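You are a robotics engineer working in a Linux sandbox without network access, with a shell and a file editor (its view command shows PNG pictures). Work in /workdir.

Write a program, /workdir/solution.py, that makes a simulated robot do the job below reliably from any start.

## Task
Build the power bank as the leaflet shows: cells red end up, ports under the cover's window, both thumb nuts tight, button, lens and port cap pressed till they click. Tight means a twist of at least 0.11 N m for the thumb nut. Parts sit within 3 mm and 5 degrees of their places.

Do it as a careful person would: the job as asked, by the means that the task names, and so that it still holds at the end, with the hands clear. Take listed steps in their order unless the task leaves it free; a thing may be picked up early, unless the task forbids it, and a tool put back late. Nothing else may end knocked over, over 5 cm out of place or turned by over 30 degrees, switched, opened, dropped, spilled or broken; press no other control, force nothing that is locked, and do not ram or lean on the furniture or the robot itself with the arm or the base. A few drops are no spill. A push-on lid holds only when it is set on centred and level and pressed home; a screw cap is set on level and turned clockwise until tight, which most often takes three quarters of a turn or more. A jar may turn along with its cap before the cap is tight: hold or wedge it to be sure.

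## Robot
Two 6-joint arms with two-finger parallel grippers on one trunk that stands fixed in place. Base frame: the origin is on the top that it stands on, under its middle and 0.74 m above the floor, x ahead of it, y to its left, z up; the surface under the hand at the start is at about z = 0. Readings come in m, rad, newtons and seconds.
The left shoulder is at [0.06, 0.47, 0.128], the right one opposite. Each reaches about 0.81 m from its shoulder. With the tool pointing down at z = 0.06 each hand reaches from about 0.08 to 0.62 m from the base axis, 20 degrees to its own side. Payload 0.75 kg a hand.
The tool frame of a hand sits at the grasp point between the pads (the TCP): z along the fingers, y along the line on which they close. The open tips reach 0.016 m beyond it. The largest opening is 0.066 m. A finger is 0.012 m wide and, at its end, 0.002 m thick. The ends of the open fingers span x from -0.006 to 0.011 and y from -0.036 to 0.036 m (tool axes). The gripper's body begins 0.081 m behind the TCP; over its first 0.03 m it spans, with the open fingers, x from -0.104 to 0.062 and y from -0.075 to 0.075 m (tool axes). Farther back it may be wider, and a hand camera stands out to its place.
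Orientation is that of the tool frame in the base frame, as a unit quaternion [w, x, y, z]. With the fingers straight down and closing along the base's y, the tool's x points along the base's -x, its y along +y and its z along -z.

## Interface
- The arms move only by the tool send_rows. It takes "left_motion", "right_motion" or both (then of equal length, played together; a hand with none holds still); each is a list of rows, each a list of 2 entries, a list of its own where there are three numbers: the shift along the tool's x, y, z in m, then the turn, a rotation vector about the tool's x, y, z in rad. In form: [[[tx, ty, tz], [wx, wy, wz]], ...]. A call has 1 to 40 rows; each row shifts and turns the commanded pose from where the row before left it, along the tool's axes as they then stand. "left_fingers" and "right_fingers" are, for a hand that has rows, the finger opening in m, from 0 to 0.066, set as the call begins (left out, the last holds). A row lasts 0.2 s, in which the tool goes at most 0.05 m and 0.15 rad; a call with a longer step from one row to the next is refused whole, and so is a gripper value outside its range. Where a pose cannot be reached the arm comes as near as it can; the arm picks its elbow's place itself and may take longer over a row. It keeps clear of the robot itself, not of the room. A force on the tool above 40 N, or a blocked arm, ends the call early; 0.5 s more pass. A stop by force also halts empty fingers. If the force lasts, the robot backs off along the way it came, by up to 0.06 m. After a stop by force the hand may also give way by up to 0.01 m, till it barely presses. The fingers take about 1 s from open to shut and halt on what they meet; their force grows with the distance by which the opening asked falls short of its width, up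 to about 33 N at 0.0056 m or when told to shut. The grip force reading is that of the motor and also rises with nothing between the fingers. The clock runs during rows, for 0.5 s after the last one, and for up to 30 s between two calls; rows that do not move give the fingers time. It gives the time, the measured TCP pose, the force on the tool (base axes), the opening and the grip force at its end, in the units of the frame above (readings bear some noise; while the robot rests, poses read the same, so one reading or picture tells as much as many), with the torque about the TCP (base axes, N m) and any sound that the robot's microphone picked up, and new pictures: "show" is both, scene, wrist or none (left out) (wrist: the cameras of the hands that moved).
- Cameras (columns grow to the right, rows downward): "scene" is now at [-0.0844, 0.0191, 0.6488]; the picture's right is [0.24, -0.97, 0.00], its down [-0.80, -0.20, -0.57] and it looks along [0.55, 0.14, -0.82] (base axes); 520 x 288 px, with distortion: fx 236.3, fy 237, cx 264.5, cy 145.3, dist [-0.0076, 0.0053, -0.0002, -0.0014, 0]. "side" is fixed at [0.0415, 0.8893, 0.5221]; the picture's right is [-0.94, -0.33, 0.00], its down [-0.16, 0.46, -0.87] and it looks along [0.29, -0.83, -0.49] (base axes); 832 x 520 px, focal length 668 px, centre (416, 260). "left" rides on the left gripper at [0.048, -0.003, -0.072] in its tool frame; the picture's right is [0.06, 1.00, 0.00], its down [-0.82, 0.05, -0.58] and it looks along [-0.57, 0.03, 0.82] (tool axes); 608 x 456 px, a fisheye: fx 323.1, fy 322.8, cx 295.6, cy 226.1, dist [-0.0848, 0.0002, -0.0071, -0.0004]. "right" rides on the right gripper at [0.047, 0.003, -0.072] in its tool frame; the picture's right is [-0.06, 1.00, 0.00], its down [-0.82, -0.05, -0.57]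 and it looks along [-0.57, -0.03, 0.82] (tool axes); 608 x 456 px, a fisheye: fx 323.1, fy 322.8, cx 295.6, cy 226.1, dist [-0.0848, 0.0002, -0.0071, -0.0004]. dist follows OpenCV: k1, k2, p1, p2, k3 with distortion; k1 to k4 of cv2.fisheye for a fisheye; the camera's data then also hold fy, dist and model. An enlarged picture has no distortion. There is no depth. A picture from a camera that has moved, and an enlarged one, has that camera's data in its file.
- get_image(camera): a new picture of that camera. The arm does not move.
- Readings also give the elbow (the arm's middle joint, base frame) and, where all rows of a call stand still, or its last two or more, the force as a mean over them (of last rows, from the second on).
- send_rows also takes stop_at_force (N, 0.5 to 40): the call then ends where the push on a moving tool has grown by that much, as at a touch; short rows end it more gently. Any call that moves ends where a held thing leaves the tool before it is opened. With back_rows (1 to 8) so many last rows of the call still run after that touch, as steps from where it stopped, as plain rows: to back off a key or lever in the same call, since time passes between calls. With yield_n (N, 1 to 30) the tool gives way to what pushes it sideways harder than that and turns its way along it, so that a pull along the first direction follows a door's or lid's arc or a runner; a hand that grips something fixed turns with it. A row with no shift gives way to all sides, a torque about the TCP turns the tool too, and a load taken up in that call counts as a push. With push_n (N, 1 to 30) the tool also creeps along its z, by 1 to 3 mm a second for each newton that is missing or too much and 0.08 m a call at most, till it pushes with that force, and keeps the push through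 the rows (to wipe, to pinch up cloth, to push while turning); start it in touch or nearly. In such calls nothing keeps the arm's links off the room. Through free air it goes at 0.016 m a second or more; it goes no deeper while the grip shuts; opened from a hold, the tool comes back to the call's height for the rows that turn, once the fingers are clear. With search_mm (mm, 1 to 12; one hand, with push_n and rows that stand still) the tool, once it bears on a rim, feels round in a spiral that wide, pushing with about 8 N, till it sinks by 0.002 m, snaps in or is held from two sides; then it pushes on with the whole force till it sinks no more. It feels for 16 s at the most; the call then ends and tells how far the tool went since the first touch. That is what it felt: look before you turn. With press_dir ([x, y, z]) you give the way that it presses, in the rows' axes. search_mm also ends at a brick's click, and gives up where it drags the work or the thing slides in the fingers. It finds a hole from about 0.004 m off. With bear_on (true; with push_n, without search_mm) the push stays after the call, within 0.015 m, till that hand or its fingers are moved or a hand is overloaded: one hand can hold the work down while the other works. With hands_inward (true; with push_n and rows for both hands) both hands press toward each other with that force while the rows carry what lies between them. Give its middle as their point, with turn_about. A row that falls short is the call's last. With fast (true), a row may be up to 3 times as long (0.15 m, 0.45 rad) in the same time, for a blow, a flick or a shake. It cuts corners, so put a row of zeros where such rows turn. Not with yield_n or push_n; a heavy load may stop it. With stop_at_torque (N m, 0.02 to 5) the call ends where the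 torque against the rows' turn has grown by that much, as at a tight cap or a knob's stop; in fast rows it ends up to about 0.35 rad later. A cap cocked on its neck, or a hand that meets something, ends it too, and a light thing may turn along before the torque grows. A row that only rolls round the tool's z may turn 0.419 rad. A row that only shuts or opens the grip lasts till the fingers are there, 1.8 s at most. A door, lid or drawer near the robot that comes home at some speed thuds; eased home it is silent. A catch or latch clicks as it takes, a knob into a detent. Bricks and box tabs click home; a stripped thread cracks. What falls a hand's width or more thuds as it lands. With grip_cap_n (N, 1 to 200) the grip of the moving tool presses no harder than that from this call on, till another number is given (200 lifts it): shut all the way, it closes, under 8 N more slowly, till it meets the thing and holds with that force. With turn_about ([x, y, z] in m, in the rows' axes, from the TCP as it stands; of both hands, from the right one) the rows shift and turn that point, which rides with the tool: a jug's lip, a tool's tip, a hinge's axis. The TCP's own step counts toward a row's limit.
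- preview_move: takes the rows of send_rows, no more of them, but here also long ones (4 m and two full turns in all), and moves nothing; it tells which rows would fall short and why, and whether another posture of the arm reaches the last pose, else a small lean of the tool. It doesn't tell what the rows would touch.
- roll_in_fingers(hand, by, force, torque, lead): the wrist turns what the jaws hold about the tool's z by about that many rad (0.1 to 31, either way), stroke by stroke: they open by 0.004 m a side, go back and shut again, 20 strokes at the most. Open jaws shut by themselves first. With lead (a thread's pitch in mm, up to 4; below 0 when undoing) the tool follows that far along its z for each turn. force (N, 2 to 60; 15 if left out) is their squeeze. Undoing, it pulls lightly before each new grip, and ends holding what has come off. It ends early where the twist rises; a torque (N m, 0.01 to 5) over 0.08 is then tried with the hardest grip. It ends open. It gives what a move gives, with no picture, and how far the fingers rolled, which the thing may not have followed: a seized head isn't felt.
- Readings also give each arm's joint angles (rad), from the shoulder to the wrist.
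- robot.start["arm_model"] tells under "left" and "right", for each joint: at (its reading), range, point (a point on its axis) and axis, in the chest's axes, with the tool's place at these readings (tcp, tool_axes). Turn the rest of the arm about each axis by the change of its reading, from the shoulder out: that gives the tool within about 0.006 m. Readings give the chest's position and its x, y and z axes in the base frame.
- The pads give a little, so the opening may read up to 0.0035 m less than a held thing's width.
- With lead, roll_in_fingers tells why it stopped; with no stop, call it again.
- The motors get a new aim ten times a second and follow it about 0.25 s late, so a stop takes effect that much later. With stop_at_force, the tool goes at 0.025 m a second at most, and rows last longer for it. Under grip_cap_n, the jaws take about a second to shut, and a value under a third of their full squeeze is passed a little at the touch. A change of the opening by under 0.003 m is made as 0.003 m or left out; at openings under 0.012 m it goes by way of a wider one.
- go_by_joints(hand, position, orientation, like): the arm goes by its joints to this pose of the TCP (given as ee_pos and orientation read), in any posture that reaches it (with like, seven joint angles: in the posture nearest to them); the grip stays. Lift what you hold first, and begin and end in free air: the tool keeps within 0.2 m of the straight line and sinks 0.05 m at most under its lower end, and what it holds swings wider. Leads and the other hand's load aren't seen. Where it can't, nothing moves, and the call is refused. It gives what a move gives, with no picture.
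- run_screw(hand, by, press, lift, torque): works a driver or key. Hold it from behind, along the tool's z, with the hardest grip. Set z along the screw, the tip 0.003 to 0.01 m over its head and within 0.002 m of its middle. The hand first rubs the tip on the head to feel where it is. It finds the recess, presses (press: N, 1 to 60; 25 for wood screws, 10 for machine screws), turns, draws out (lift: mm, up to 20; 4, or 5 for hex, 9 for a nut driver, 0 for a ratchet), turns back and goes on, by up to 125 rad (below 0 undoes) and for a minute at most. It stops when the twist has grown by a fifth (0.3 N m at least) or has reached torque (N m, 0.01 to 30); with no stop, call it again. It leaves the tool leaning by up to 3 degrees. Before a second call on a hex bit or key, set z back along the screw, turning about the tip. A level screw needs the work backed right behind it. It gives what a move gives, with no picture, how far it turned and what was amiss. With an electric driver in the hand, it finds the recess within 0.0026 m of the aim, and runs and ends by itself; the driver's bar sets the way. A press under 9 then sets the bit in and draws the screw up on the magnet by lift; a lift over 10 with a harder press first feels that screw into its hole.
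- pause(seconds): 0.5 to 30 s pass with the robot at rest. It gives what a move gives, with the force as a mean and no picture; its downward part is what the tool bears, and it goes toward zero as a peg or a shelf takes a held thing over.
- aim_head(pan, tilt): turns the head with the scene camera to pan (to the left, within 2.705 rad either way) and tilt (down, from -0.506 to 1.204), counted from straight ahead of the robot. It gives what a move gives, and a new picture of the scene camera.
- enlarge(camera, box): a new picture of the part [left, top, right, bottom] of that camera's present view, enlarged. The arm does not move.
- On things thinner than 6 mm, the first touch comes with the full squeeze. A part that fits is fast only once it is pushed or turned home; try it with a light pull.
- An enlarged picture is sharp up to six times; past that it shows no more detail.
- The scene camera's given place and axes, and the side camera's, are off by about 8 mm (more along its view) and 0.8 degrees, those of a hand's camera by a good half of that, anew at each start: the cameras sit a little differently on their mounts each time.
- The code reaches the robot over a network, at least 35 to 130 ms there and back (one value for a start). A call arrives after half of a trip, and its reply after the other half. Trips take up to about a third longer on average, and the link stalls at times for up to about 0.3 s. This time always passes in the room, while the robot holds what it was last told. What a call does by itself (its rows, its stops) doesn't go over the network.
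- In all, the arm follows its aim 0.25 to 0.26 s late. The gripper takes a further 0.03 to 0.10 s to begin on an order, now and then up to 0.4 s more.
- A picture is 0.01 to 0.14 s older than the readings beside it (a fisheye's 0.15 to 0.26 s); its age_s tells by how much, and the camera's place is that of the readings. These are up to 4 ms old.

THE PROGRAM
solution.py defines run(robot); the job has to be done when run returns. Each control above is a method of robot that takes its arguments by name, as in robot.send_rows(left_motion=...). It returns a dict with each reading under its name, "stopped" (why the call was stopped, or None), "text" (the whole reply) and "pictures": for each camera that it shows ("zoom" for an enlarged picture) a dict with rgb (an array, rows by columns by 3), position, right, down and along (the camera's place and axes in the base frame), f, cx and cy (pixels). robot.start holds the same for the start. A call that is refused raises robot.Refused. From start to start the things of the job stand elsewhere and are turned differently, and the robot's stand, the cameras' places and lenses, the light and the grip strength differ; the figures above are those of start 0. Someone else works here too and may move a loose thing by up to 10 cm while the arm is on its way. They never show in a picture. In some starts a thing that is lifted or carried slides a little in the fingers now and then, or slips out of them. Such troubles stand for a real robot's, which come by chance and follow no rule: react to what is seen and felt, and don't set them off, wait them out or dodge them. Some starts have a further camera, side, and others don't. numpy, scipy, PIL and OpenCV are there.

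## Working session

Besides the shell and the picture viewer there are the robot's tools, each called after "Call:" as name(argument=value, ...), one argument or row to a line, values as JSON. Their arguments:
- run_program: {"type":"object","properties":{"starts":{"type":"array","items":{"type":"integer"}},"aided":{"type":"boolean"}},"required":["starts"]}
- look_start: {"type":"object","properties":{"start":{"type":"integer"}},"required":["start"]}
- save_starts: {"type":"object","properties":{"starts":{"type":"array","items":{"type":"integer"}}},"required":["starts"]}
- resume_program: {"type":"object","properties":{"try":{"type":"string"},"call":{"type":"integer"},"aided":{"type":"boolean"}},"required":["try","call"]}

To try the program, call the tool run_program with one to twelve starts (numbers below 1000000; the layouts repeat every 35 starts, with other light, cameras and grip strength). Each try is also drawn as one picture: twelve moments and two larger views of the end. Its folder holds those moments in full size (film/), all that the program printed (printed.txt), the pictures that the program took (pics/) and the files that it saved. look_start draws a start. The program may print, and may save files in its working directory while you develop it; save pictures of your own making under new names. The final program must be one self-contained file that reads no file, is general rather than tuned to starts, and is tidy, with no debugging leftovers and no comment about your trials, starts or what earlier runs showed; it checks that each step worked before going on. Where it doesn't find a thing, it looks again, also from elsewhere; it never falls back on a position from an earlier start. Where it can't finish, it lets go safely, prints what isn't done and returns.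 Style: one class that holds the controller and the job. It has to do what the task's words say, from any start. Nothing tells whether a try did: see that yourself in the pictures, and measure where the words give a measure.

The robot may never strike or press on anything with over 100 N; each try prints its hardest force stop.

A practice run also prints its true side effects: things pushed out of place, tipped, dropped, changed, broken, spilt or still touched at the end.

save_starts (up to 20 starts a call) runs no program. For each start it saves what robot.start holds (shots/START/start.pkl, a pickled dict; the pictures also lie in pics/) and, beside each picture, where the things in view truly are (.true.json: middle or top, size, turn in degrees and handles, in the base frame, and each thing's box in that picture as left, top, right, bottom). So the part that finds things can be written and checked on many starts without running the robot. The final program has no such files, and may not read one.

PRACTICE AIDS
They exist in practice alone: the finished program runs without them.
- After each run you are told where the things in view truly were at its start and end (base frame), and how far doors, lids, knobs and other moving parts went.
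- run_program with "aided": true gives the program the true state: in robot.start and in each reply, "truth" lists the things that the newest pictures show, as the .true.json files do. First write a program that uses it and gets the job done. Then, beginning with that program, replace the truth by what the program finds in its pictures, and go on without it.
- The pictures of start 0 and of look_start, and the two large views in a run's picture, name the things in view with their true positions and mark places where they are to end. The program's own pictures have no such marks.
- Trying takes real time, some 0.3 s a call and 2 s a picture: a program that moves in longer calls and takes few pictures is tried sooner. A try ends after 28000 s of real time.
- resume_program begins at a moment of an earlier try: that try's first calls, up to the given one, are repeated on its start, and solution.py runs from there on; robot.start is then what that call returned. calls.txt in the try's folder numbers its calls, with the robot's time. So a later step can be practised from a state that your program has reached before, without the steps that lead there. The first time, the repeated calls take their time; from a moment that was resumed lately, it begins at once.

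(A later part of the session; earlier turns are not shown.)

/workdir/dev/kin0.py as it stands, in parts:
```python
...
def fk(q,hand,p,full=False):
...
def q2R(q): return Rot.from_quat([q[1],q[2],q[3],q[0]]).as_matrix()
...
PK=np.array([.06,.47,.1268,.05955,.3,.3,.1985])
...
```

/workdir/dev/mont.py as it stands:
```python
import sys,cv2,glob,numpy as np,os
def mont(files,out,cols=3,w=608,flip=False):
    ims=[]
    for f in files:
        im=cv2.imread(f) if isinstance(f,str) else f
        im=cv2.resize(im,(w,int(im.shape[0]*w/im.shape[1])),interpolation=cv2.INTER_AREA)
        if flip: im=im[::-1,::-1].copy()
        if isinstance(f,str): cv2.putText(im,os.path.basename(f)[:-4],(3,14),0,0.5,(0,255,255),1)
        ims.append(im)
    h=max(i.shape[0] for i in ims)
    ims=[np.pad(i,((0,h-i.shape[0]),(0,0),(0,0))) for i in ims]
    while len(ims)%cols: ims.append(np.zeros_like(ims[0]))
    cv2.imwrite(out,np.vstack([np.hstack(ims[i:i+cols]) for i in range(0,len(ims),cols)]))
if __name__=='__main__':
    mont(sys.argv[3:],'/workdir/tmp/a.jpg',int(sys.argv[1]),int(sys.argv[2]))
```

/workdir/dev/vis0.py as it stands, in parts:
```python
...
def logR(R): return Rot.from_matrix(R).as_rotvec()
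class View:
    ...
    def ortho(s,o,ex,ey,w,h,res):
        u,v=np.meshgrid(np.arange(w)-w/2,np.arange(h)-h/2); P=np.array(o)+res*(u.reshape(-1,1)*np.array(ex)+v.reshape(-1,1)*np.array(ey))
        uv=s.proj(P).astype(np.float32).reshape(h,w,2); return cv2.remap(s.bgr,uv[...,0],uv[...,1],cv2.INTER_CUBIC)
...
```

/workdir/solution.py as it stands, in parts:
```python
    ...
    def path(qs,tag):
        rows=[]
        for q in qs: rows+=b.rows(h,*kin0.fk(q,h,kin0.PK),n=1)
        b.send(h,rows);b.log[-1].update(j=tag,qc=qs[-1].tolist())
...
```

View /workdir/tmp/a.jpg

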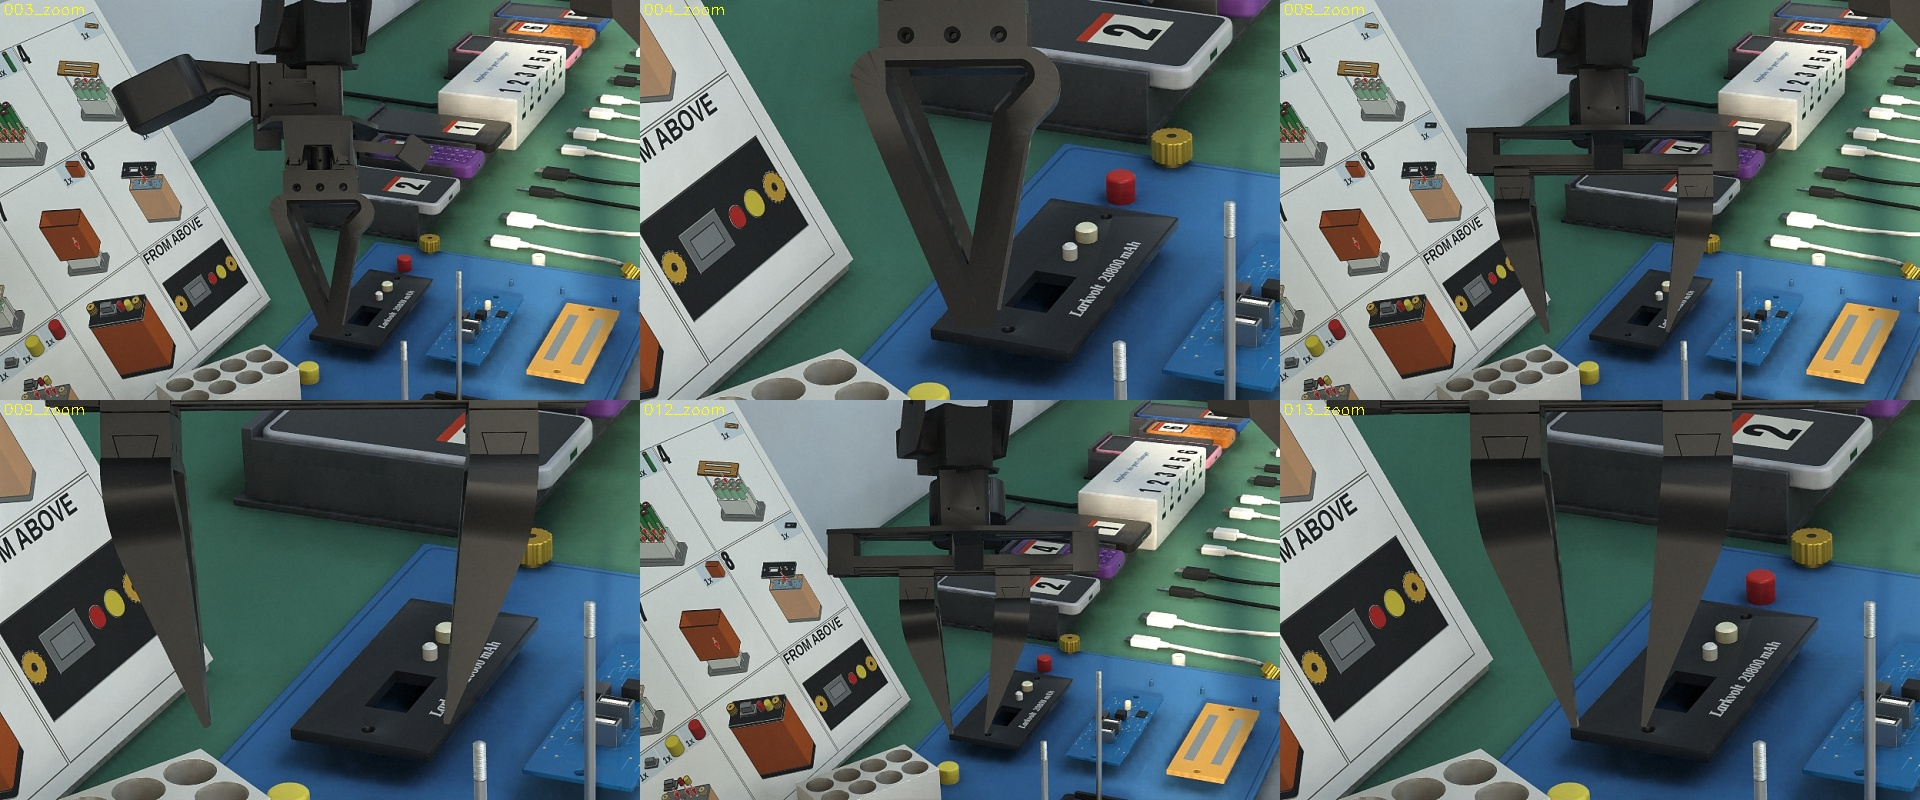

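```bash
cd /workdir; python3 - <<'EOF'
import pickle,sys,numpy as np
sys.path.insert(0,'dev')
from kin0 import *
np.set_printoptions(precision=2,suppress=True,linewidth=200)
groups,G=pickle.load(open('tmp/groups2k.pkl','rb'))
for run in('005_start0','005_start1'):
  for h in('left','right'):
    o=[]
    for g in groups:
        l=g['log']
        if g['run']!=run or l['hand']!=h: continue
        q=np.delete(l[h+'_joint angles'],2);t,R=fk(q,h,PK);Rq=q2R(l[h+'_orientation'])
        o.append(np.r_[(t-l[h+'_ee_pos'])*1000,R.T@(g['t0']-l[h+'_ee_pos'])*1000,R.T@(g['t0']-t)*1000,np.degrees(logR(R.T@g['R0'])),np.degrees(logR(Rq.T@g['R0']))])
    o=np.array(o);print(run,h,len(o));print(o.mean(0));print(o.std(0))
q=np.array([np.delete(g['log']['left_joint angles'],2) for g in groups if g['log']['hand']=='left' and g['run']=='005_start0'])
np.set_printoptions(precision=3);print(q[:8]);print(q[:8]/(2*np.pi/4096))
for i in range(4):
    s=pickle.load(open(f'shots/{i}/start.pkl','rb'));print(s['left_joint angles'],s['arm_model']['left']['at'],s['left_ee_pos'],s['arm_model']['left']['tcp'],s['pictures']['left']['position'],s['chest position'])
EOF
```

```text
005_start0 left 17
[ -0.05  -0.04   0.08  47.9   -3.15 -71.3   47.87  -3.1  -71.22 -28.12 -26.48  83.52 -28.08 -26.47  83.59]
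[0.26 0.29 0.2  0.56 0.72 0.17 0.51 0.77 0.26 0.08 0.07 0.06 0.08 0.05 0.04]
005_start0 right 6
[ -0.09  -0.08   0.1   47.62   3.73 -71.58  47.47   3.77 -71.48 -26.87 -28.59  90.16 -26.81 -28.57  90.13]
[0.38 0.2  0.32 0.9  0.33 0.18 0.97 0.33 0.16 0.06 0.07 0.04 0.08 0.05 0.03]
005_start1 left 17
[  0.06   0.02   0.09  47.77  -3.1  -71.34  47.76  -3.09 -71.25 -28.15 -26.5   83.54 -28.11 -26.46  83.57]
[0.27 0.29 0.3  0.49 0.53 0.19 0.54 0.65 0.36 0.06 0.05 0.04 0.08 0.08 0.05]
005_start1 right 7
[ -0.05   0.02   0.16  47.69   3.63 -71.32  47.66   3.73 -71.15 -26.89 -28.61  90.18 -26.81 -28.51  90.18]
[0.22 0.25 0.42 0.78 0.21 0.48 0.62 0.3  0.28 0.08 0.1  0.06 0.08 0.19 0.04]
[[ 0.48  -0.161  1.859  0.002  1.461  0.482]
 [ 0.784  0.066  1.583  0.     1.489  0.785]
 [ 0.794  0.246  1.442  0.     1.461  0.796]
 [ 0.981  0.716  0.738 -0.002  1.689  0.983]
 [ 1.114  0.571  1.152 -0.003  1.454  1.115]
 [ 1.115  0.557  0.972 -0.003  1.649  0.337]
 [ 1.021  0.3    1.365 -0.007  1.504 -0.55 ]
 [ 0.941  0.138  1.653 -0.005  1.377 -0.628]]
[[ 312.911 -104.956 1211.88     1.304  952.424  314.215]
 [ 511.089   43.025 1031.956    0.     970.677  511.74 ]
 [ 517.608  160.367  940.038    0.     952.424  518.911]
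 [ 639.513  466.759  481.101   -1.304 1101.057  640.816]
 [ 726.215  372.234  750.987   -1.956  947.861  726.867]
 [ 726.867  363.108  633.645   -1.956 1074.981  219.69 ]
 [ 665.589  195.57   889.842   -4.563  980.456 -358.544]
 [ 613.437   89.962 1077.588   -3.259  897.664 -409.392]]
[0.661, -0.058, 0.0, 1.51, -0.002, 1.7, 0.661] [0.662, -0.05829, 0.0, 1.50988, -0.00122, 1.70013, 0.66113] [0.3269, 0.2625, 0.267] [0.3267, 0.2625, 0.1389] [0.279 0.259 0.339] [0.0002, -0.0, 0.1282]
[0.304, -0.152, 0.0, 1.524, 0.002, 1.78, 0.302] [0.30334, -0.15237, 0.0, 1.5235, 0.00122, 1.78058, 0.30159] [0.3515, 0.3785, 0.2934] [0.3514, 0.3785, 0.1654] [0.304 0.375 0.365] [-0.0001, 0.0001, 0.1278]
[0.468, -0.035, 0.0, 1.513, 0.002, 1.677, 0.468] [0.46862, -0.0356, 0.0, 1.5132, 0.00105, 1.67709, 0.4674] [0.3675, 0.3142, 0.2581] [0.3677, 0.3141, 0.1302] [0.321 0.31  0.33 ] [0.0001, -0.0002, 0.128]
[0.204, -0.307, 0.0, 1.628, -0.002, 1.827, 0.202] [0.20385, -0.30665, 0.0, 1.62892, -0.00105, 1.82806, 0.20159] [0.3103, 0.4183, 0.3058] [0.3101, 0.4185, 0.178] [0.263 0.416 0.378] [0.0, 0.0, 0.1278]
```

```bash
cd /workdir; python3 - <<'EOF'
import pickle,sys,numpy as np
sys.path.insert(0,'dev')
from kin0 import *
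np.set_printoptions(precision=2,suppress=True,linewidth=200)
groups,G=pickle.load(open('tmp/groups2k.pkl','rb'))
for run in('005_start0','005_start1'):
  for h in('left',):
    for g in groups:
        l=g['log']
        if g['run']!=run or l['hand']!=h: continue
        q=np.delete(l[h+'_joint angles'],2);t,R=fk(q,h,PK);Rq=q2R(l[h+'_orientation'])
        d=Rq.T@(g['t0']-l[h+'_ee_pos'])*1000
        print(g['files'][0][-12:],d,Rq@(d-[47.8,-3,-71.3]),np.degrees(logR(Rq.T@g['R0'])),(t-l[h+'_ee_pos'])*1000,q,np.round(g['t0'],5).tolist())
EOF
cat runs/005_start0/pics/003_left.json
```

```text
003_left.png [ 48.66  -3.28 -71.35] [-0.86 -0.28  0.06] [-28.11 -26.53  83.64] [-0.12  0.2   0.34] [ 0.48 -0.16  1.86  0.    1.46  0.48] [0.2828, 0.3248, 0.2677]
007_left.png [ 48.22  -3.19 -71.58] [-0.42 -0.19  0.28] [-28.05 -26.41  83.61] [-0.13  0.18  0.28] [0.78 0.07 1.58 0.   1.49 0.79] [0.28, 0.1992, 0.2714]
010_left.png [ 48.39  -3.22 -71.62] [-0.59 -0.22  0.32] [-28.05 -26.53  83.55] [-0.07  0.58 -0.11] [0.79 0.25 1.44 0.   1.46 0.8 ] [0.3115, 0.1611, 0.2416]
013_left.png [ 47.96  -3.46 -71.2 ] [-0.16 -0.46 -0.1 ] [-28.04 -26.47  83.6 ] [ 0.5  -0.15 -0.2 ] [ 0.98  0.72  0.74 -0.    1.69  0.98] [0.3118, 0.0183, 0.2218]
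017_left.png [ 48.47  -3.27 -71.38] [-0.67 -0.27  0.08] [-28.05 -26.5   83.59] [-0.16 -0.34  0.26] [ 1.11  0.57  1.15 -0.    1.45  1.11] [0.2344, 0.0145, 0.1747]
020_left.png [ 47.59  -3.72 -71.19] [-0.36 -0.66 -0.13] [-28.2  -26.44  83.6 ] [-0.05 -0.28  0.24] [ 1.11  0.56  0.97 -0.    1.65  0.34] [0.2459, 0.0484, 0.2366]
023_left.png [ 46.95  -3.38 -71.37] [-0.38 -0.86  0.05] [-28.15 -26.59  83.6 ] [-0.15 -0.69  0.06] [ 1.02  0.3   1.36 -0.01  1.5  -0.55] [0.2877, 0.1422, 0.2418]
027_left.png [ 47.24  -3.78 -71.41] [-0.78 -0.57  0.11] [-28.2  -26.44  83.67] [-0.03  0.   -0.4 ] [ 0.94  0.14  1.65 -0.01  1.38 -0.63] [0.2861, 0.2028, 0.2247]
030_left.png [ 47.01  -4.11 -71.46] [-1.11 -0.79  0.17] [-28.16 -26.44  83.57] [0.43 0.23 0.12] [ 0.64 -0.19  2.03 -0.    1.32 -0.93] [0.2865, 0.3438, 0.2279]
033_left.png [ 47.01  -3.76 -71.28] [-0.76 -0.79 -0.02] [-28.13 -26.56  83.57] [-0.42  0.21 -0.2 ] [ 0.7   0.2   1.47 -0.    1.47 -0.87] [0.375, 0.2489, 0.2517]
037_left.png [ 47.32  -3.77 -70.95] [-0.77 -0.48 -0.35] [-28.17 -26.45  83.59] [-0.35 -0.08  0.1 ] [ 1.04 -0.12  1.88 -0.    1.39 -0.53] [0.2178, 0.2449, 0.246]
040_left.png [ 48.41  -3.45 -71.3 ] [-0.61 -0.45 -0.  ] [-28.   -26.47  83.54] [-0.51 -0.08  0.2 ] [ 0.94  0.08  1.56 -0.    1.5   0.94] [0.2389, 0.1573, 0.2721]
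044_left.png [ 48.36  -2.73 -71.25] [-0.59 -0.2  -0.05] [-27.97 -26.47  83.58] [-0.19 -0.12 -0.04] [ 0.87  0.02  1.73 -0.    1.41  1.65] [0.2586, 0.1604, 0.2455]
047_left.png [ 47.88  -2.04 -71.5 ] [-0.96 -0.08  0.2 ] [-27.97 -26.39  83.63] [ 0.12  0.28 -0.02] [ 0.83 -0.04  1.79 -0.01  1.4   2.4 ] [0.2926, 0.1696, 0.2458]
050_left.png [ 47.89  -1.64 -71.46] [-1.36 -0.09  0.16] [-27.98 -26.44  83.52] [ 0.2  -0.04  0.21] [ 0.93  0.09  1.68 -0.01  1.37  2.5 ] [0.2895, 0.116, 0.2333]
054_left.png [ 48.2   -1.94 -71.36] [-1.07 -0.39  0.07] [-28.08 -26.42  83.52] [ 0.08 -0.36  0.24] [ 0.45 -0.3   2.12  0.    1.32  2.02] [0.2935, 0.3094, 0.2299]
057_left.png [ 47.9   -1.87 -71.02] [-1.13 -0.1  -0.28] [-28.03 -26.44  83.61] [ 0.08 -0.23  0.21] [0.49 0.   1.72 0.   1.41 2.06] [0.3774, 0.2541, 0.2529]
003_left.png [ 48.06  -3.02 -71.65] [-0.26 -0.03  0.36] [-28.11 -26.46  83.53] [0.27 0.43 0.1 ] [ 0.48 -0.16  1.85 -0.    1.46  0.48] [0.2847, 0.3261, 0.2695]
007_left.png [ 48.36  -3.07 -71.32] [-0.56 -0.07  0.02] [-28.06 -26.58  83.51] [-0.4  -0.22 -0.74] [ 0.79  0.07  1.57 -0.    1.5   0.79] [0.2808, 0.1978, 0.2718]
010_left.png [ 48.38  -3.29 -71.14] [-0.59 -0.29 -0.16] [-28.16 -26.5   83.55] [0.14 0.31 0.07] [ 0.8   0.25  1.43 -0.01  1.47  0.8 ] [0.3115, 0.1591, 0.2412]
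013_left.png [ 48.06  -3.39 -71.13] [-0.26 -0.39 -0.17] [-28.07 -26.5   83.58] [0.46 0.29 0.15] [ 0.98  0.73  0.72 -0.01  1.7   0.98] [0.3142, 0.0175, 0.2198]
017_left.png [ 48.06  -3.39 -71.53] [-0.26 -0.4   0.22] [-28.12 -26.54  83.54] [-0.28 -0.36 -0.32] [ 1.11  0.58  1.15 -0.01  1.46  1.11] [0.2349, 0.0146, 0.1735]
020_left.png [ 47.66  -3.59 -71.49] [-0.31 -0.52  0.17] [-28.23 -26.53  83.6 ] [0.08 0.13 0.37] [ 1.11  0.56  0.98 -0.01  1.65  0.33] [0.2463, 0.0486, 0.234]
023_left.png [ 47.17  -3.59 -71.71] [-0.58 -0.64  0.4 ] [-28.08 -26.36  83.53] [-0.57 -0.26  0.05] [ 1.02  0.3   1.37 -0.01  1.51 -0.55] [0.2872, 0.1422, 0.2398]
027_left.png [ 46.94  -3.51 -71.47] [-0.51 -0.86  0.15] [-28.17 -26.36  83.58] [0.38 0.18 0.14] [ 0.94  0.14  1.65 -0.01  1.38 -0.63] [0.2879, 0.2028, 0.2233]
030_left.png [ 46.82  -3.71 -71.35] [-0.71 -0.98  0.04] [-28.2  -26.3   83.63] [-0.05 -0.32  0.2 ] [ 0.65 -0.19  2.02 -0.01  1.33 -0.92] [0.2881, 0.344, 0.2289]
034_left.png [ 47.2   -3.5  -71.08] [-0.5  -0.59 -0.22] [-28.23 -26.43  83.6 ] [0.36 0.01 0.45] [ 0.7   0.2   1.47 -0.01  1.47 -0.87] [0.3753, 0.2483, 0.2521]
037_left.png [ 47.02  -3.8  -71.17] [-0.8  -0.77 -0.14] [-28.17 -26.37  83.61] [-0.01  0.52 -0.17] [ 1.04 -0.11  1.88 -0.01  1.4  -0.53] [0.2179, 0.2437, 0.2462]
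041_left.png [ 48.3   -3.22 -71.72] [-0.51 -0.22  0.41] [-28.11 -26.58  83.57] [-0.    0.11 -0.08] [ 0.94  0.08  1.56 -0.01  1.5   0.93] [0.2382, 0.1576, 0.2711]
044_left.png [ 47.92  -2.53 -71.64] [-0.42  0.24  0.35] [-27.91 -26.48  83.64] [ 0.12 -0.57  0.15] [ 0.88  0.02  1.72 -0.01  1.42  1.65] [0.2582, 0.1594, 0.2448]
047_left.png [ 47.58  -2.07 -71.45] [-0.93  0.22  0.16] [-28.05 -26.41  83.65] [ 0.35 -0.06  0.65] [ 0.83 -0.03  1.78 -0.01  1.41  2.4 ] [0.2926, 0.1684, 0.2441]
051_left.png [ 47.7   -2.1  -71.17] [-0.9   0.1  -0.13] [-28.06 -26.48  83.6 ] [-0.03 -0.02  0.15] [ 0.93  0.1   1.67 -0.01  1.38  2.5 ] [0.2913, 0.1152, 0.2309]
054_left.png [ 47.79  -2.43 -71.22] [-0.57  0.01 -0.07] [-28.05 -26.4   83.48] [0.15 0.18 0.11] [ 0.45 -0.3   2.13 -0.01  1.33  2.02] [0.2932, 0.3105, 0.2285]
058_left.png [ 47.79  -2.34 -71.43] [-0.66  0.01  0.13] [-28.01 -26.46  83.47] [-0.    0.02  0.32] [ 0.49  0.01  1.72 -0.    1.41  2.06] [0.3799, 0.2543, 0.252]
{"position": [0.2828, 0.3248, 0.2677], "right": [-0.0631, 0.998, 0.0066], "down": [0.8249, 0.0485, 0.5632], "along": [0.5617, 0.041, -0.8263], "f": 323.1, "cx": 295.6, "cy": 226.1, "fy": 322.8, "dist": [-0.0848, 0.0002, -0.0071, -0.0004], "model": "fisheye", "age_s": 0.217}
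```

```bash
mkdir -p /workdir/src; cd /workdir; cat > dev/k2.py <<'EOF'
import numpy as np, cv2, pickle, json
from scipy.spatial.transform import Rotation
def frame(p=(0,0,0),w=(0,0,0)):
    T=np.eye(4);T[:3,:3]=cv2.Rodrigues(np.array(w,float))[0];T[:3,3]=p;return T
def turn_of(T): return Rotation.from_matrix(T[:3,:3]).as_rotvec()
def gap(A,B): return np.r_[B[:3,3]-A[:3,3],turn_of(B[:3,:3]@A[:3,:3].T)]
def fk(s,q):
    T=frame((.06,s*.47,.1268),(0,0,-s*q[0]))@frame(w=(0,q[1],0))@frame((.05955,0,.3),(0,q[2],0))
    return T@frame((0,0,.3),(0,0,-s*q[3]))@frame(w=(0,q[4],0))@frame((0,0,.1985),(0,0,-s*q[5]))
def jac(f,x,h=1e-6):
    T=f(x);return T,np.array([gap(T,f(x+h*e))/h for e in np.eye(len(x))]).T
if __name__=='__main__':
  np.set_printoptions(precision=2,suppress=True,linewidth=200)
  groups,G=pickle.load(open('tmp/groups2k.pkl','rb'))
  for run in('005_start0','005_start1'):
   for h in('left',):
    s=1;gs=[g for g in groups if g['run']==run and g['log']['hand']==h]
    for name,wp,wr,wq,wc,wcr in(('q',0,0,1,0,0),('ee',1,1,0,0,0),('ee+q',1/.1e-3,1/1e-3,1/.7e-3,0,0),('cam',0,0,0,1,1),('all',1/.1e-3,1/1e-3,1/.7e-3,1/.1e-3,1/1e-3)):
      C0=frame((.0478,-.003,-.0713),np.radians([-28.1,-26.47,83.57]));Q=[];M=[]
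      for g in gs:
        l=g['log'];q0=np.delete(l[h+'_joint angles'],2);q=q0.copy();E=frame(l[h+'_ee_pos']);o=l[h+'_orientation'];E[:3,:3]=Rotation.from_quat(o[1:]+o[:1]).as_matrix()
        Cg=frame(g['t0']+[.0006,.0003,0]);Cg[:3,:3]=g['R0'];m=frame(g['t']);m[:3,:3]=g['R'];M.append(m)
        for it in range(2):
            T,J=jac(lambda q:fk(s,q),q);Tc,Jc=jac(lambda q:fk(s,q)@C0,q);W=np.r_[[wp]*3,[wr]*3];Wc=np.r_[[wc]*3,[wcr]*3]
            q=q+np.linalg.lstsq(np.vstack([J*W[:,None],np.eye(6)*wq,Jc*Wc[:,None]]),np.r_[gap(T,E)*W,(q0-q)*wq,gap(Tc,Cg)*Wc],rcond=None)[0]
        Q.append(q)
      x=np.zeros(18);sd=np.r_[[.01,.01,.01,.05,.05,.05],[.01]*3,[.01]*3,[.003]*3,[.01]*3];W=np.r_[[1/.0002]*3,[1/.001]*3]
      for it in range(4):
        H=np.diag(sd**-2.);b=-H@x;rs=[]
        for q,m in zip(Q,M):
            T,J=jac(lambda x:frame(x[6:9],x[9:12])@fk(s,q+x[:6])@frame(x[12:15],x[15:18])@C0,x);r=gap(T,m);rs.append(r)
            H+=(J.T*W**2)@J;b+=J.T@(W**2*r)
        x+=np.linalg.solve(H,b)
      rs=np.array(rs);print(run,name,rs[:,:3].std(0)*1000,rs[:,3:].std(0)*1000,np.degrees(x[:6]),x[6:9]*1000,x[12:15]*1000,np.degrees(x[15:]))
    print(np.sqrt(np.diag(np.linalg.inv(H)))*1000)
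EOF
python3 dev/k2.py
```

```text
005_start0 q [0.3  0.23 0.27] [1.01 1.08 1.48] [ 0.26  0.15 -0.09 -1.39 -0.54 -1.69] [-3.11 -1.22  0.95] [-2.74 -0.88  1.34] [-0.24 -0.28  0.07]
005_start0 ee [0.22 0.27 0.2 ] [0.67 1.27 1.62] [ 0.26  0.11 -0.05 -1.43 -0.65 -1.76] [-3.55 -1.17 -0.32] [-2.68 -0.92 -0.29] [-0.24 -0.23  0.07]
005_start0 ee+q [0.2  0.24 0.19] [0.53 1.03 1.4 ] [ 0.25  0.16 -0.12 -1.42 -0.58 -1.74] [-3.46 -1.17 -0.44] [-2.68 -0.92 -0.18] [-0.24 -0.26  0.07]
005_start0 cam [0.25 0.28 0.14] [0.57 0.85 1.6 ] [ 0.27  0.11 -0.32 -1.45 -0.33 -1.71] [-3.39 -0.75 -1.77] [-2.46 -1.08 -0.31] [-0.23 -0.26  0.07]
005_start0 all [0.21 0.25 0.14] [0.48 0.98 1.54] [ 0.26  0.15 -0.19 -1.42 -0.49 -1.72] [-3.36 -1.03 -0.98] [-2.59 -0.97 -0.3 ] [-0.24 -0.26  0.07]
[6.71 1.11 1.84 0.64 1.92 9.82 3.16 0.47 2.45 0.86 0.92 6.71 0.06 0.07 2.42 0.28 0.28 9.81]
005_start1 q [0.2  0.26 0.27] [1.05 1.11 0.91] [-0.54  0.12  0.41  3.16  0.1  -0.67] [ 6.29  1.99 -1.89] [-4.14  2.48  4.53] [-0.28  0.69  0.03]
005_start1 ee [0.19 0.11 0.2 ] [1.17 0.95 1.18] [-0.53  0.09  0.34  3.19  0.11 -0.69] [ 6.29  2.37 -3.47] [-4.09  2.46  3.6 ] [-0.3   0.78  0.03]
005_start1 ee+q [0.15 0.09 0.18] [0.74 0.66 0.81] [-0.54  0.12  0.35  3.18  0.11 -0.68] [ 6.32  2.24 -2.74] [-4.08  2.47  4.03] [-0.28  0.73  0.03]
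005_start1 cam [0.15 0.1  0.17] [0.59 0.62 0.66] [-0.53  0.06  0.38  3.22  0.13 -0.7 ] [ 6.39  2.47 -4.05] [-3.75  2.33  3.04] [-0.27  0.73  0.03]
005_start1 all [0.14 0.07 0.13] [0.68 0.6  0.81] [-0.54  0.1   0.38  3.19  0.1  -0.68] [ 6.4   2.31 -3.36] [-3.95  2.43  3.49] [-0.28  0.73  0.03]
[6.71 1.14 1.81 0.66 1.89 9.82 3.16 0.45 2.2  0.88 0.92 6.71 0.07 0.07 2.04 0.29 0.28 9.8 ]
```

```bash
cd /workdir; cat >> dev/k2.py <<'EOF'
def ik(s,T):
    w=T[:3,3]-.1985*T[:3,2]-(.06,s*.47,.1268);r=np.hypot(w[0],w[1]);L1=np.hypot(.05955,.3);a0=np.arctan2(.05955,.3)
    c=(w@w-L1**2-.09)/(2*L1*.3);g=np.arccos(np.clip(c,-1,1));q0=-s*np.arctan2(w[1],w[0])
    q1=np.arctan2(r,w[2])-np.arctan2(.3*np.sin(g),L1+.3*np.cos(g))-a0;q2=g+a0
    R=(frame(w=(0,0,-s*q0))@frame(w=(0,q1+q2,0)))[:3,:3].T@T[:3,:3]
    return np.array([q0,q1,q2,-s*np.arctan2(R[1,2],R[0,2]),np.arccos(R[2,2]),-s*np.arctan2(R[2,1],-R[2,0])])
EOF
cat > dev/t6.py <<'EOF'
import sys;sys.path.insert(0,'dev')
from k2 import *
np.set_printoptions(precision=1,suppress=True,linewidth=200)
for run in('005_start0','005_start1'):
  for h,s in(('left',1),('right',-1)):
    prev=None;print(run,h)
    for l in json.load(open(f'runs/{run}/log.json')):
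        if l['kind']!='move' or l['hand']!=h: continue
        T=frame(l['cmd'][0]);T[:3,:3]=l['cmd'][1];a=ik(s,T);q=np.delete(l[h+'_joint angles'],2)
        if prev is not None: print(' '.join('%+5.1f%s'%(x*1000,'+' if d>.02 else '-' if d<-.02 else ' ') for x,d in zip(a-q,a-prev)),' r=%.2f'%np.hypot(T[0,3]-.06,T[1,3]-s*.47), 'z=%.2f'%T[2,3],l[h+'_ft_force'])
        prev=a
EOF
python3 dev/t6.py
```

```text
005_start0 left
 +1.4+ +11.9+ -14.1-  -0.0   +5.9+  +0.4+  r=0.38 z=0.20 [-9.5, 10.8, -5.6]
 +7.8   +8.9+ -13.9-  -0.0   -2.4-  +5.8   r=0.43 z=0.17 [-10.0, 11.8, -3.4]
 +1.8+  +6.2+  -9.6-  +2.0   +2.0+  -0.2+  r=0.54 z=0.15 [-14.1, 22.4, -8.5]
 +2.1+ -40.4- +11.5+  +3.0   -6.6-  +1.1+  r=0.50 z=0.12 [10.6, -21.1, 0.6]
 +1.1  -32.9   +2.0-  +3.0   -5.6+  -6.3-  r=0.50 z=0.18 [-1.1, 4.3, -7.3]
 -6.4- -33.4- +12.7+  +7.0   -6.7-  -6.2-  r=0.44 z=0.18 [8.8, -16.5, 4.0]
 -8.5- -28.2-  +9.3+  +5.0   -7.5- -10.3-  r=0.39 z=0.16 [8.5, -13.3, 2.3]
 -7.5- -17.3-  +3.7+  +2.0   +0.2-  -9.3-  r=0.29 z=0.16 [10.5, -8.7, 2.9]
 +0.9+  +8.8+ -11.2-  +2.0   +4.1+  -0.9+  r=0.42 z=0.18 [-10.5, 9.8, -5.7]
 -1.2+ -19.9-  +2.2+  +2.0   +0.2-  -3.0+  r=0.31 z=0.18 [7.4, -11.5, 3.0]
 -6.5-  +7.7+  -5.9-  +3.0   -2.2+  -2.5+  r=0.39 z=0.20 [-2.1, 1.8, 0.6]
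 -5.8- -22.1-  +8.2+  +3.0   -5.5-  +1.6+  r=0.35 z=0.18 [9.4, -11.0, 3.6]
 -4.0- -16.4-  +1.9+  +5.0   +0.1   +2.8+  r=0.34 z=0.18 [8.5, -9.8, 2.3]
 +0.5+ +16.8+ -14.7-  +5.0   +1.5-  +2.3+  r=0.39 z=0.16 [-7.3, 11.2, -3.5]
 -5.9-  -9.9-  +4.0+  -2.0   +7.5-  -2.1-  r=0.25 z=0.16 [10.0, -6.9, 0.9]
 -0.7+ +19.7+ -17.8-  -2.0   +6.7+  +3.1+  r=0.36 z=0.18 [-11.1, 6.7, -4.8]
 -1.0-  -4.8-  +2.2+  -5.0   +6.2+  -1.0-  r=0.20 z=0.25 [9.3, -5.3, 5.3]
005_start0 right
 +4.7+ +19.2+ -12.8-  -7.0   -0.8-  +6.7+  r=0.42 z=0.20 [-8.4, -12.8, -4.7]
 +3.8  +26.2+ -28.6-  -5.0  +12.0+  +3.8   r=0.54 z=0.15 [-15.0, -23.6, -9.2]
 +2.1+ -28.4-  +4.5+  -2.0   -1.6-  +4.1+  r=0.50 z=0.12 [11.1, 20.8, 3.1]
 -3.6- -17.3-  -0.6+  -3.0   +0.5-  -2.6-  r=0.43 z=0.08 [7.9, 14.3, -0.3]
 -0.5- +20.8+ -17.3-  -3.0   +7.1+  +1.5-  r=0.48 z=0.08 [-10.8, -12.6, -2.7]
 +3.8+ -11.9- -19.8-  +0.0   +8.3+  -4.0-  r=0.48 z=0.15 [-2.0, -4.0, -8.5]
+31.8+ +92.3+ -104.0- -54.8- +125.3+  -6.2+  r=0.54 z=0.15 [-6.2, -15.3, -2.9]
+56.6- +92.1- -202.9+ -72.0+ +186.4- +80.4+  r=0.44 z=0.15 [6.0, 6.3, -2.3]
+109.1- +123.7- -234.9+ -86.0  +187.8+ +112.1-  r=0.35 z=0.25 [8.3, 9.6, 4.0]
+109.1  +126.7  -236.9  -86.0  +187.8  +112.1   r=0.35 z=0.25 [8.0, 9.7, 3.0]
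+109.1  +126.7  -237.9  -84.0  +180.8  +112.1   r=0.35 z=0.25 [3.4, 4.5, -0.7]
+112.1  +128.7  -237.9  -86.0  +182.8  +114.1   r=0.35 z=0.25 [6.8, 8.7, 4.0]
+112.1  +128.7  -239.9  -86.0  +182.8  +114.1   r=0.35 z=0.25 [6.6, 7.9, 3.2]
+112.1  +130.7  -241.9  -86.0  +182.8  +114.1   r=0.35 z=0.25 [6.6, 7.5, 3.2]
005_start1 left
 -1.6+  +2.9+  -4.1-  +3.0   -2.1+  -1.6+  r=0.38 z=0.20 [-8.0, 10.0, -5.3]
 +2.8   +1.9+  -2.9-  +5.0   -9.4-  +2.8   r=0.43 z=0.17 [-9.6, 11.9, -4.1]
 +3.8+  -8.8+ +12.4-  +7.0  -11.0+  +5.8+  r=0.54 z=0.15 [-14.6, 22.4, -7.7]
 +1.1+ -45.4- +13.5+  +7.0  -11.6-  +1.1+  r=0.50 z=0.12 [10.2, -19.9, 0.9]
 +1.1  -35.9   -3.0-  +7.0   -4.6+  -1.3-  r=0.50 z=0.18 [-1.6, 2.4, -7.8]
 -8.4- -37.4-  +9.7+ +10.0   -8.7- -11.2-  r=0.44 z=0.18 [8.4, -16.2, 3.0]
 -6.5- -31.2-  +9.3+ +12.0   -5.5- -10.3-  r=0.39 z=0.16 [8.6, -13.2, 2.4]
 -9.5- -19.3-  +8.7+  +9.0   -4.8- -11.3-  r=0.29 z=0.16 [9.8, -8.2, 3.6]
 -2.1+  +5.8+  -4.2-  +9.0   -0.9+  -2.9+  r=0.42 z=0.18 [-11.6, 10.9, -5.8]
 -4.2+ -24.9-  +5.2+ +10.0   -4.8-  -6.0+  r=0.31 z=0.18 [7.3, -11.2, 3.7]
 -9.5-  +7.7+ -10.9- +10.0   +1.8+  -1.5+  r=0.39 z=0.20 [-8.2, 10.8, -4.8]
-10.8- -27.1- +12.2+  +7.0   -6.5-  -2.4+  r=0.35 z=0.18 [9.0, -12.8, 2.9]
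 -7.0- -23.4-  +7.9+  +5.0   -4.9   -0.2+  r=0.34 z=0.18 [7.1, -11.0, 2.0]
 +0.5+  +6.8+  -7.7-  +7.0   -5.5-  +0.3+  r=0.39 z=0.16 [-6.0, 11.4, -2.3]
 -5.9- -10.9-  +2.0+  +5.0   +0.5-  -6.1-  r=0.25 z=0.16 [10.3, -6.5, 1.8]
 +1.3+ +11.7+ -10.8-  +3.0   +1.7+  +1.1+  r=0.36 z=0.18 [-9.8, 6.5, -5.0]
 -1.0- -10.8-  +5.2+  -3.0   +1.2+  -7.0-  r=0.20 z=0.25 [9.1, -4.1, 5.0]
005_start1 right
 -0.3+  +7.2+ -12.8-  +9.0   -4.8-  +6.7+  r=0.42 z=0.20 [-7.5, -11.1, -3.9]
 -0.2   +5.2+ -16.6-  +9.0   +7.0+  +6.8   r=0.54 z=0.15 [-13.0, -20.5, -7.1]
 -2.9+ -38.4-  +1.5+ +10.0   -2.6-  +4.1+  r=0.50 z=0.12 [9.4, 19.1, 0.1]
 -5.6- -27.3-  -2.6+ +10.0   -3.5-  -5.6-  r=0.43 z=0.08 [7.5, 13.9, -1.4]
 -2.5-  +6.8+ -11.3- +10.0   +3.1+  -0.5-  r=0.48 z=0.08 [-9.8, -12.3, -2.5]
 -2.2+ -32.9- -13.8- +12.0   +7.3+  -4.0-  r=0.48 z=0.15 [-0.7, -1.4, -7.1]
+24.8+ +57.3+ -68.0- -33.8- +102.3+  +0.8+  r=0.54 z=0.15 [-4.5, -9.7, -2.7]
+49.6- +70.1- -185.9+ -51.0+ +168.4- +73.4+  r=0.44 z=0.15 [9.0, 12.2, 1.3]
+89.1- +105.7- -215.9+ -63.0  +172.8+ +89.1-  r=0.35 z=0.25 [8.1, 8.5, 3.4]
+93.1  +107.7  -217.9  -61.0  +172.8  +93.1   r=0.35 z=0.25 [6.8, 8.3, 2.4]
+95.1  +107.7  -218.9  -65.0  +166.8  +102.1   r=0.35 z=0.25 [6.1, 6.4, 2.6]
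+93.1  +109.7  -218.9  -61.0  +166.8  +100.1   r=0.35 z=0.25 [3.5, 4.3, -0.2]
+95.1  +109.7  -218.9  -61.0  +166.8  +100.1   r=0.35 z=0.25 [4.1, 4.3, 0.8]
+95.1  +109.7  -218.9  -61.0  +166.8  +100.1   r=0.35 z=0.25 [3.9, 3.5, -0.1]
```

```bash
cd /workdir; python3 - <<'EOF'
import pickle
groups,G=pickle.load(open('tmp/groups2k.pkl','rb'))
print({k:round(v*1000,2) for k,v in G.items()})
import sys;sys.path.insert(0,'dev')
from vis0 import *
from mont import mont
ims=[]
for g in groups:
    if g['run']=='005_start0' and g['files'][0][-12:-9] in('007','027'):
        v=View(g['files'][1]);v.R,v.t=g['R'],g['t'];ims.append(v.bgr)
        im=v.ortho([.308,.17,.016],[0,-1,0],[-1,0,0],900,500,.00017);ims.append(np.clip(im*1.8,0,255).astype(np.uint8))
mont(ims,'tmp/a.jpg',2,900)
EOF
```

```text
{'bx': np.float64(308.0), 'by': np.float64(170.0), 'bz': np.float64(16.07), 'px': np.float64(21.21), 'py': np.float64(21.2), 'dr': np.float64(5.1), 'rh': np.float64(52.04), 'rr': np.float64(1.97), 'plx': 251.0, 'ply': 10.0, 'pla': np.float64(43.95), 'plb': np.float64(114.07), 'plz': 24.0, 'ph': np.float64(52.04), 'phr': np.float64(2.44), 'cr': np.float64(6.99), 'cz': np.float64(72.19), 'cw': np.float64(3.6), 'cwz': np.float64(73.04), 'mx0': np.float64(208.16), 'mx1': np.float64(477.66), 'my0': np.float64(-139.95), 'my1': np.float64(479.79), 'mz': np.float64(7.02), 'sx': np.float64(10.61), 'sw': np.float64(8.18), 'sl': np.float64(76.28), 'cy0': np.float64(290.0), 'cx0': 248.0, 'cx1': np.float64(300.06), 'bdx': np.float64(330.92), 'bdz': np.float64(21.83), 'bhr': np.float64(2.46), 'cellr': np.float64(9.0)}
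```

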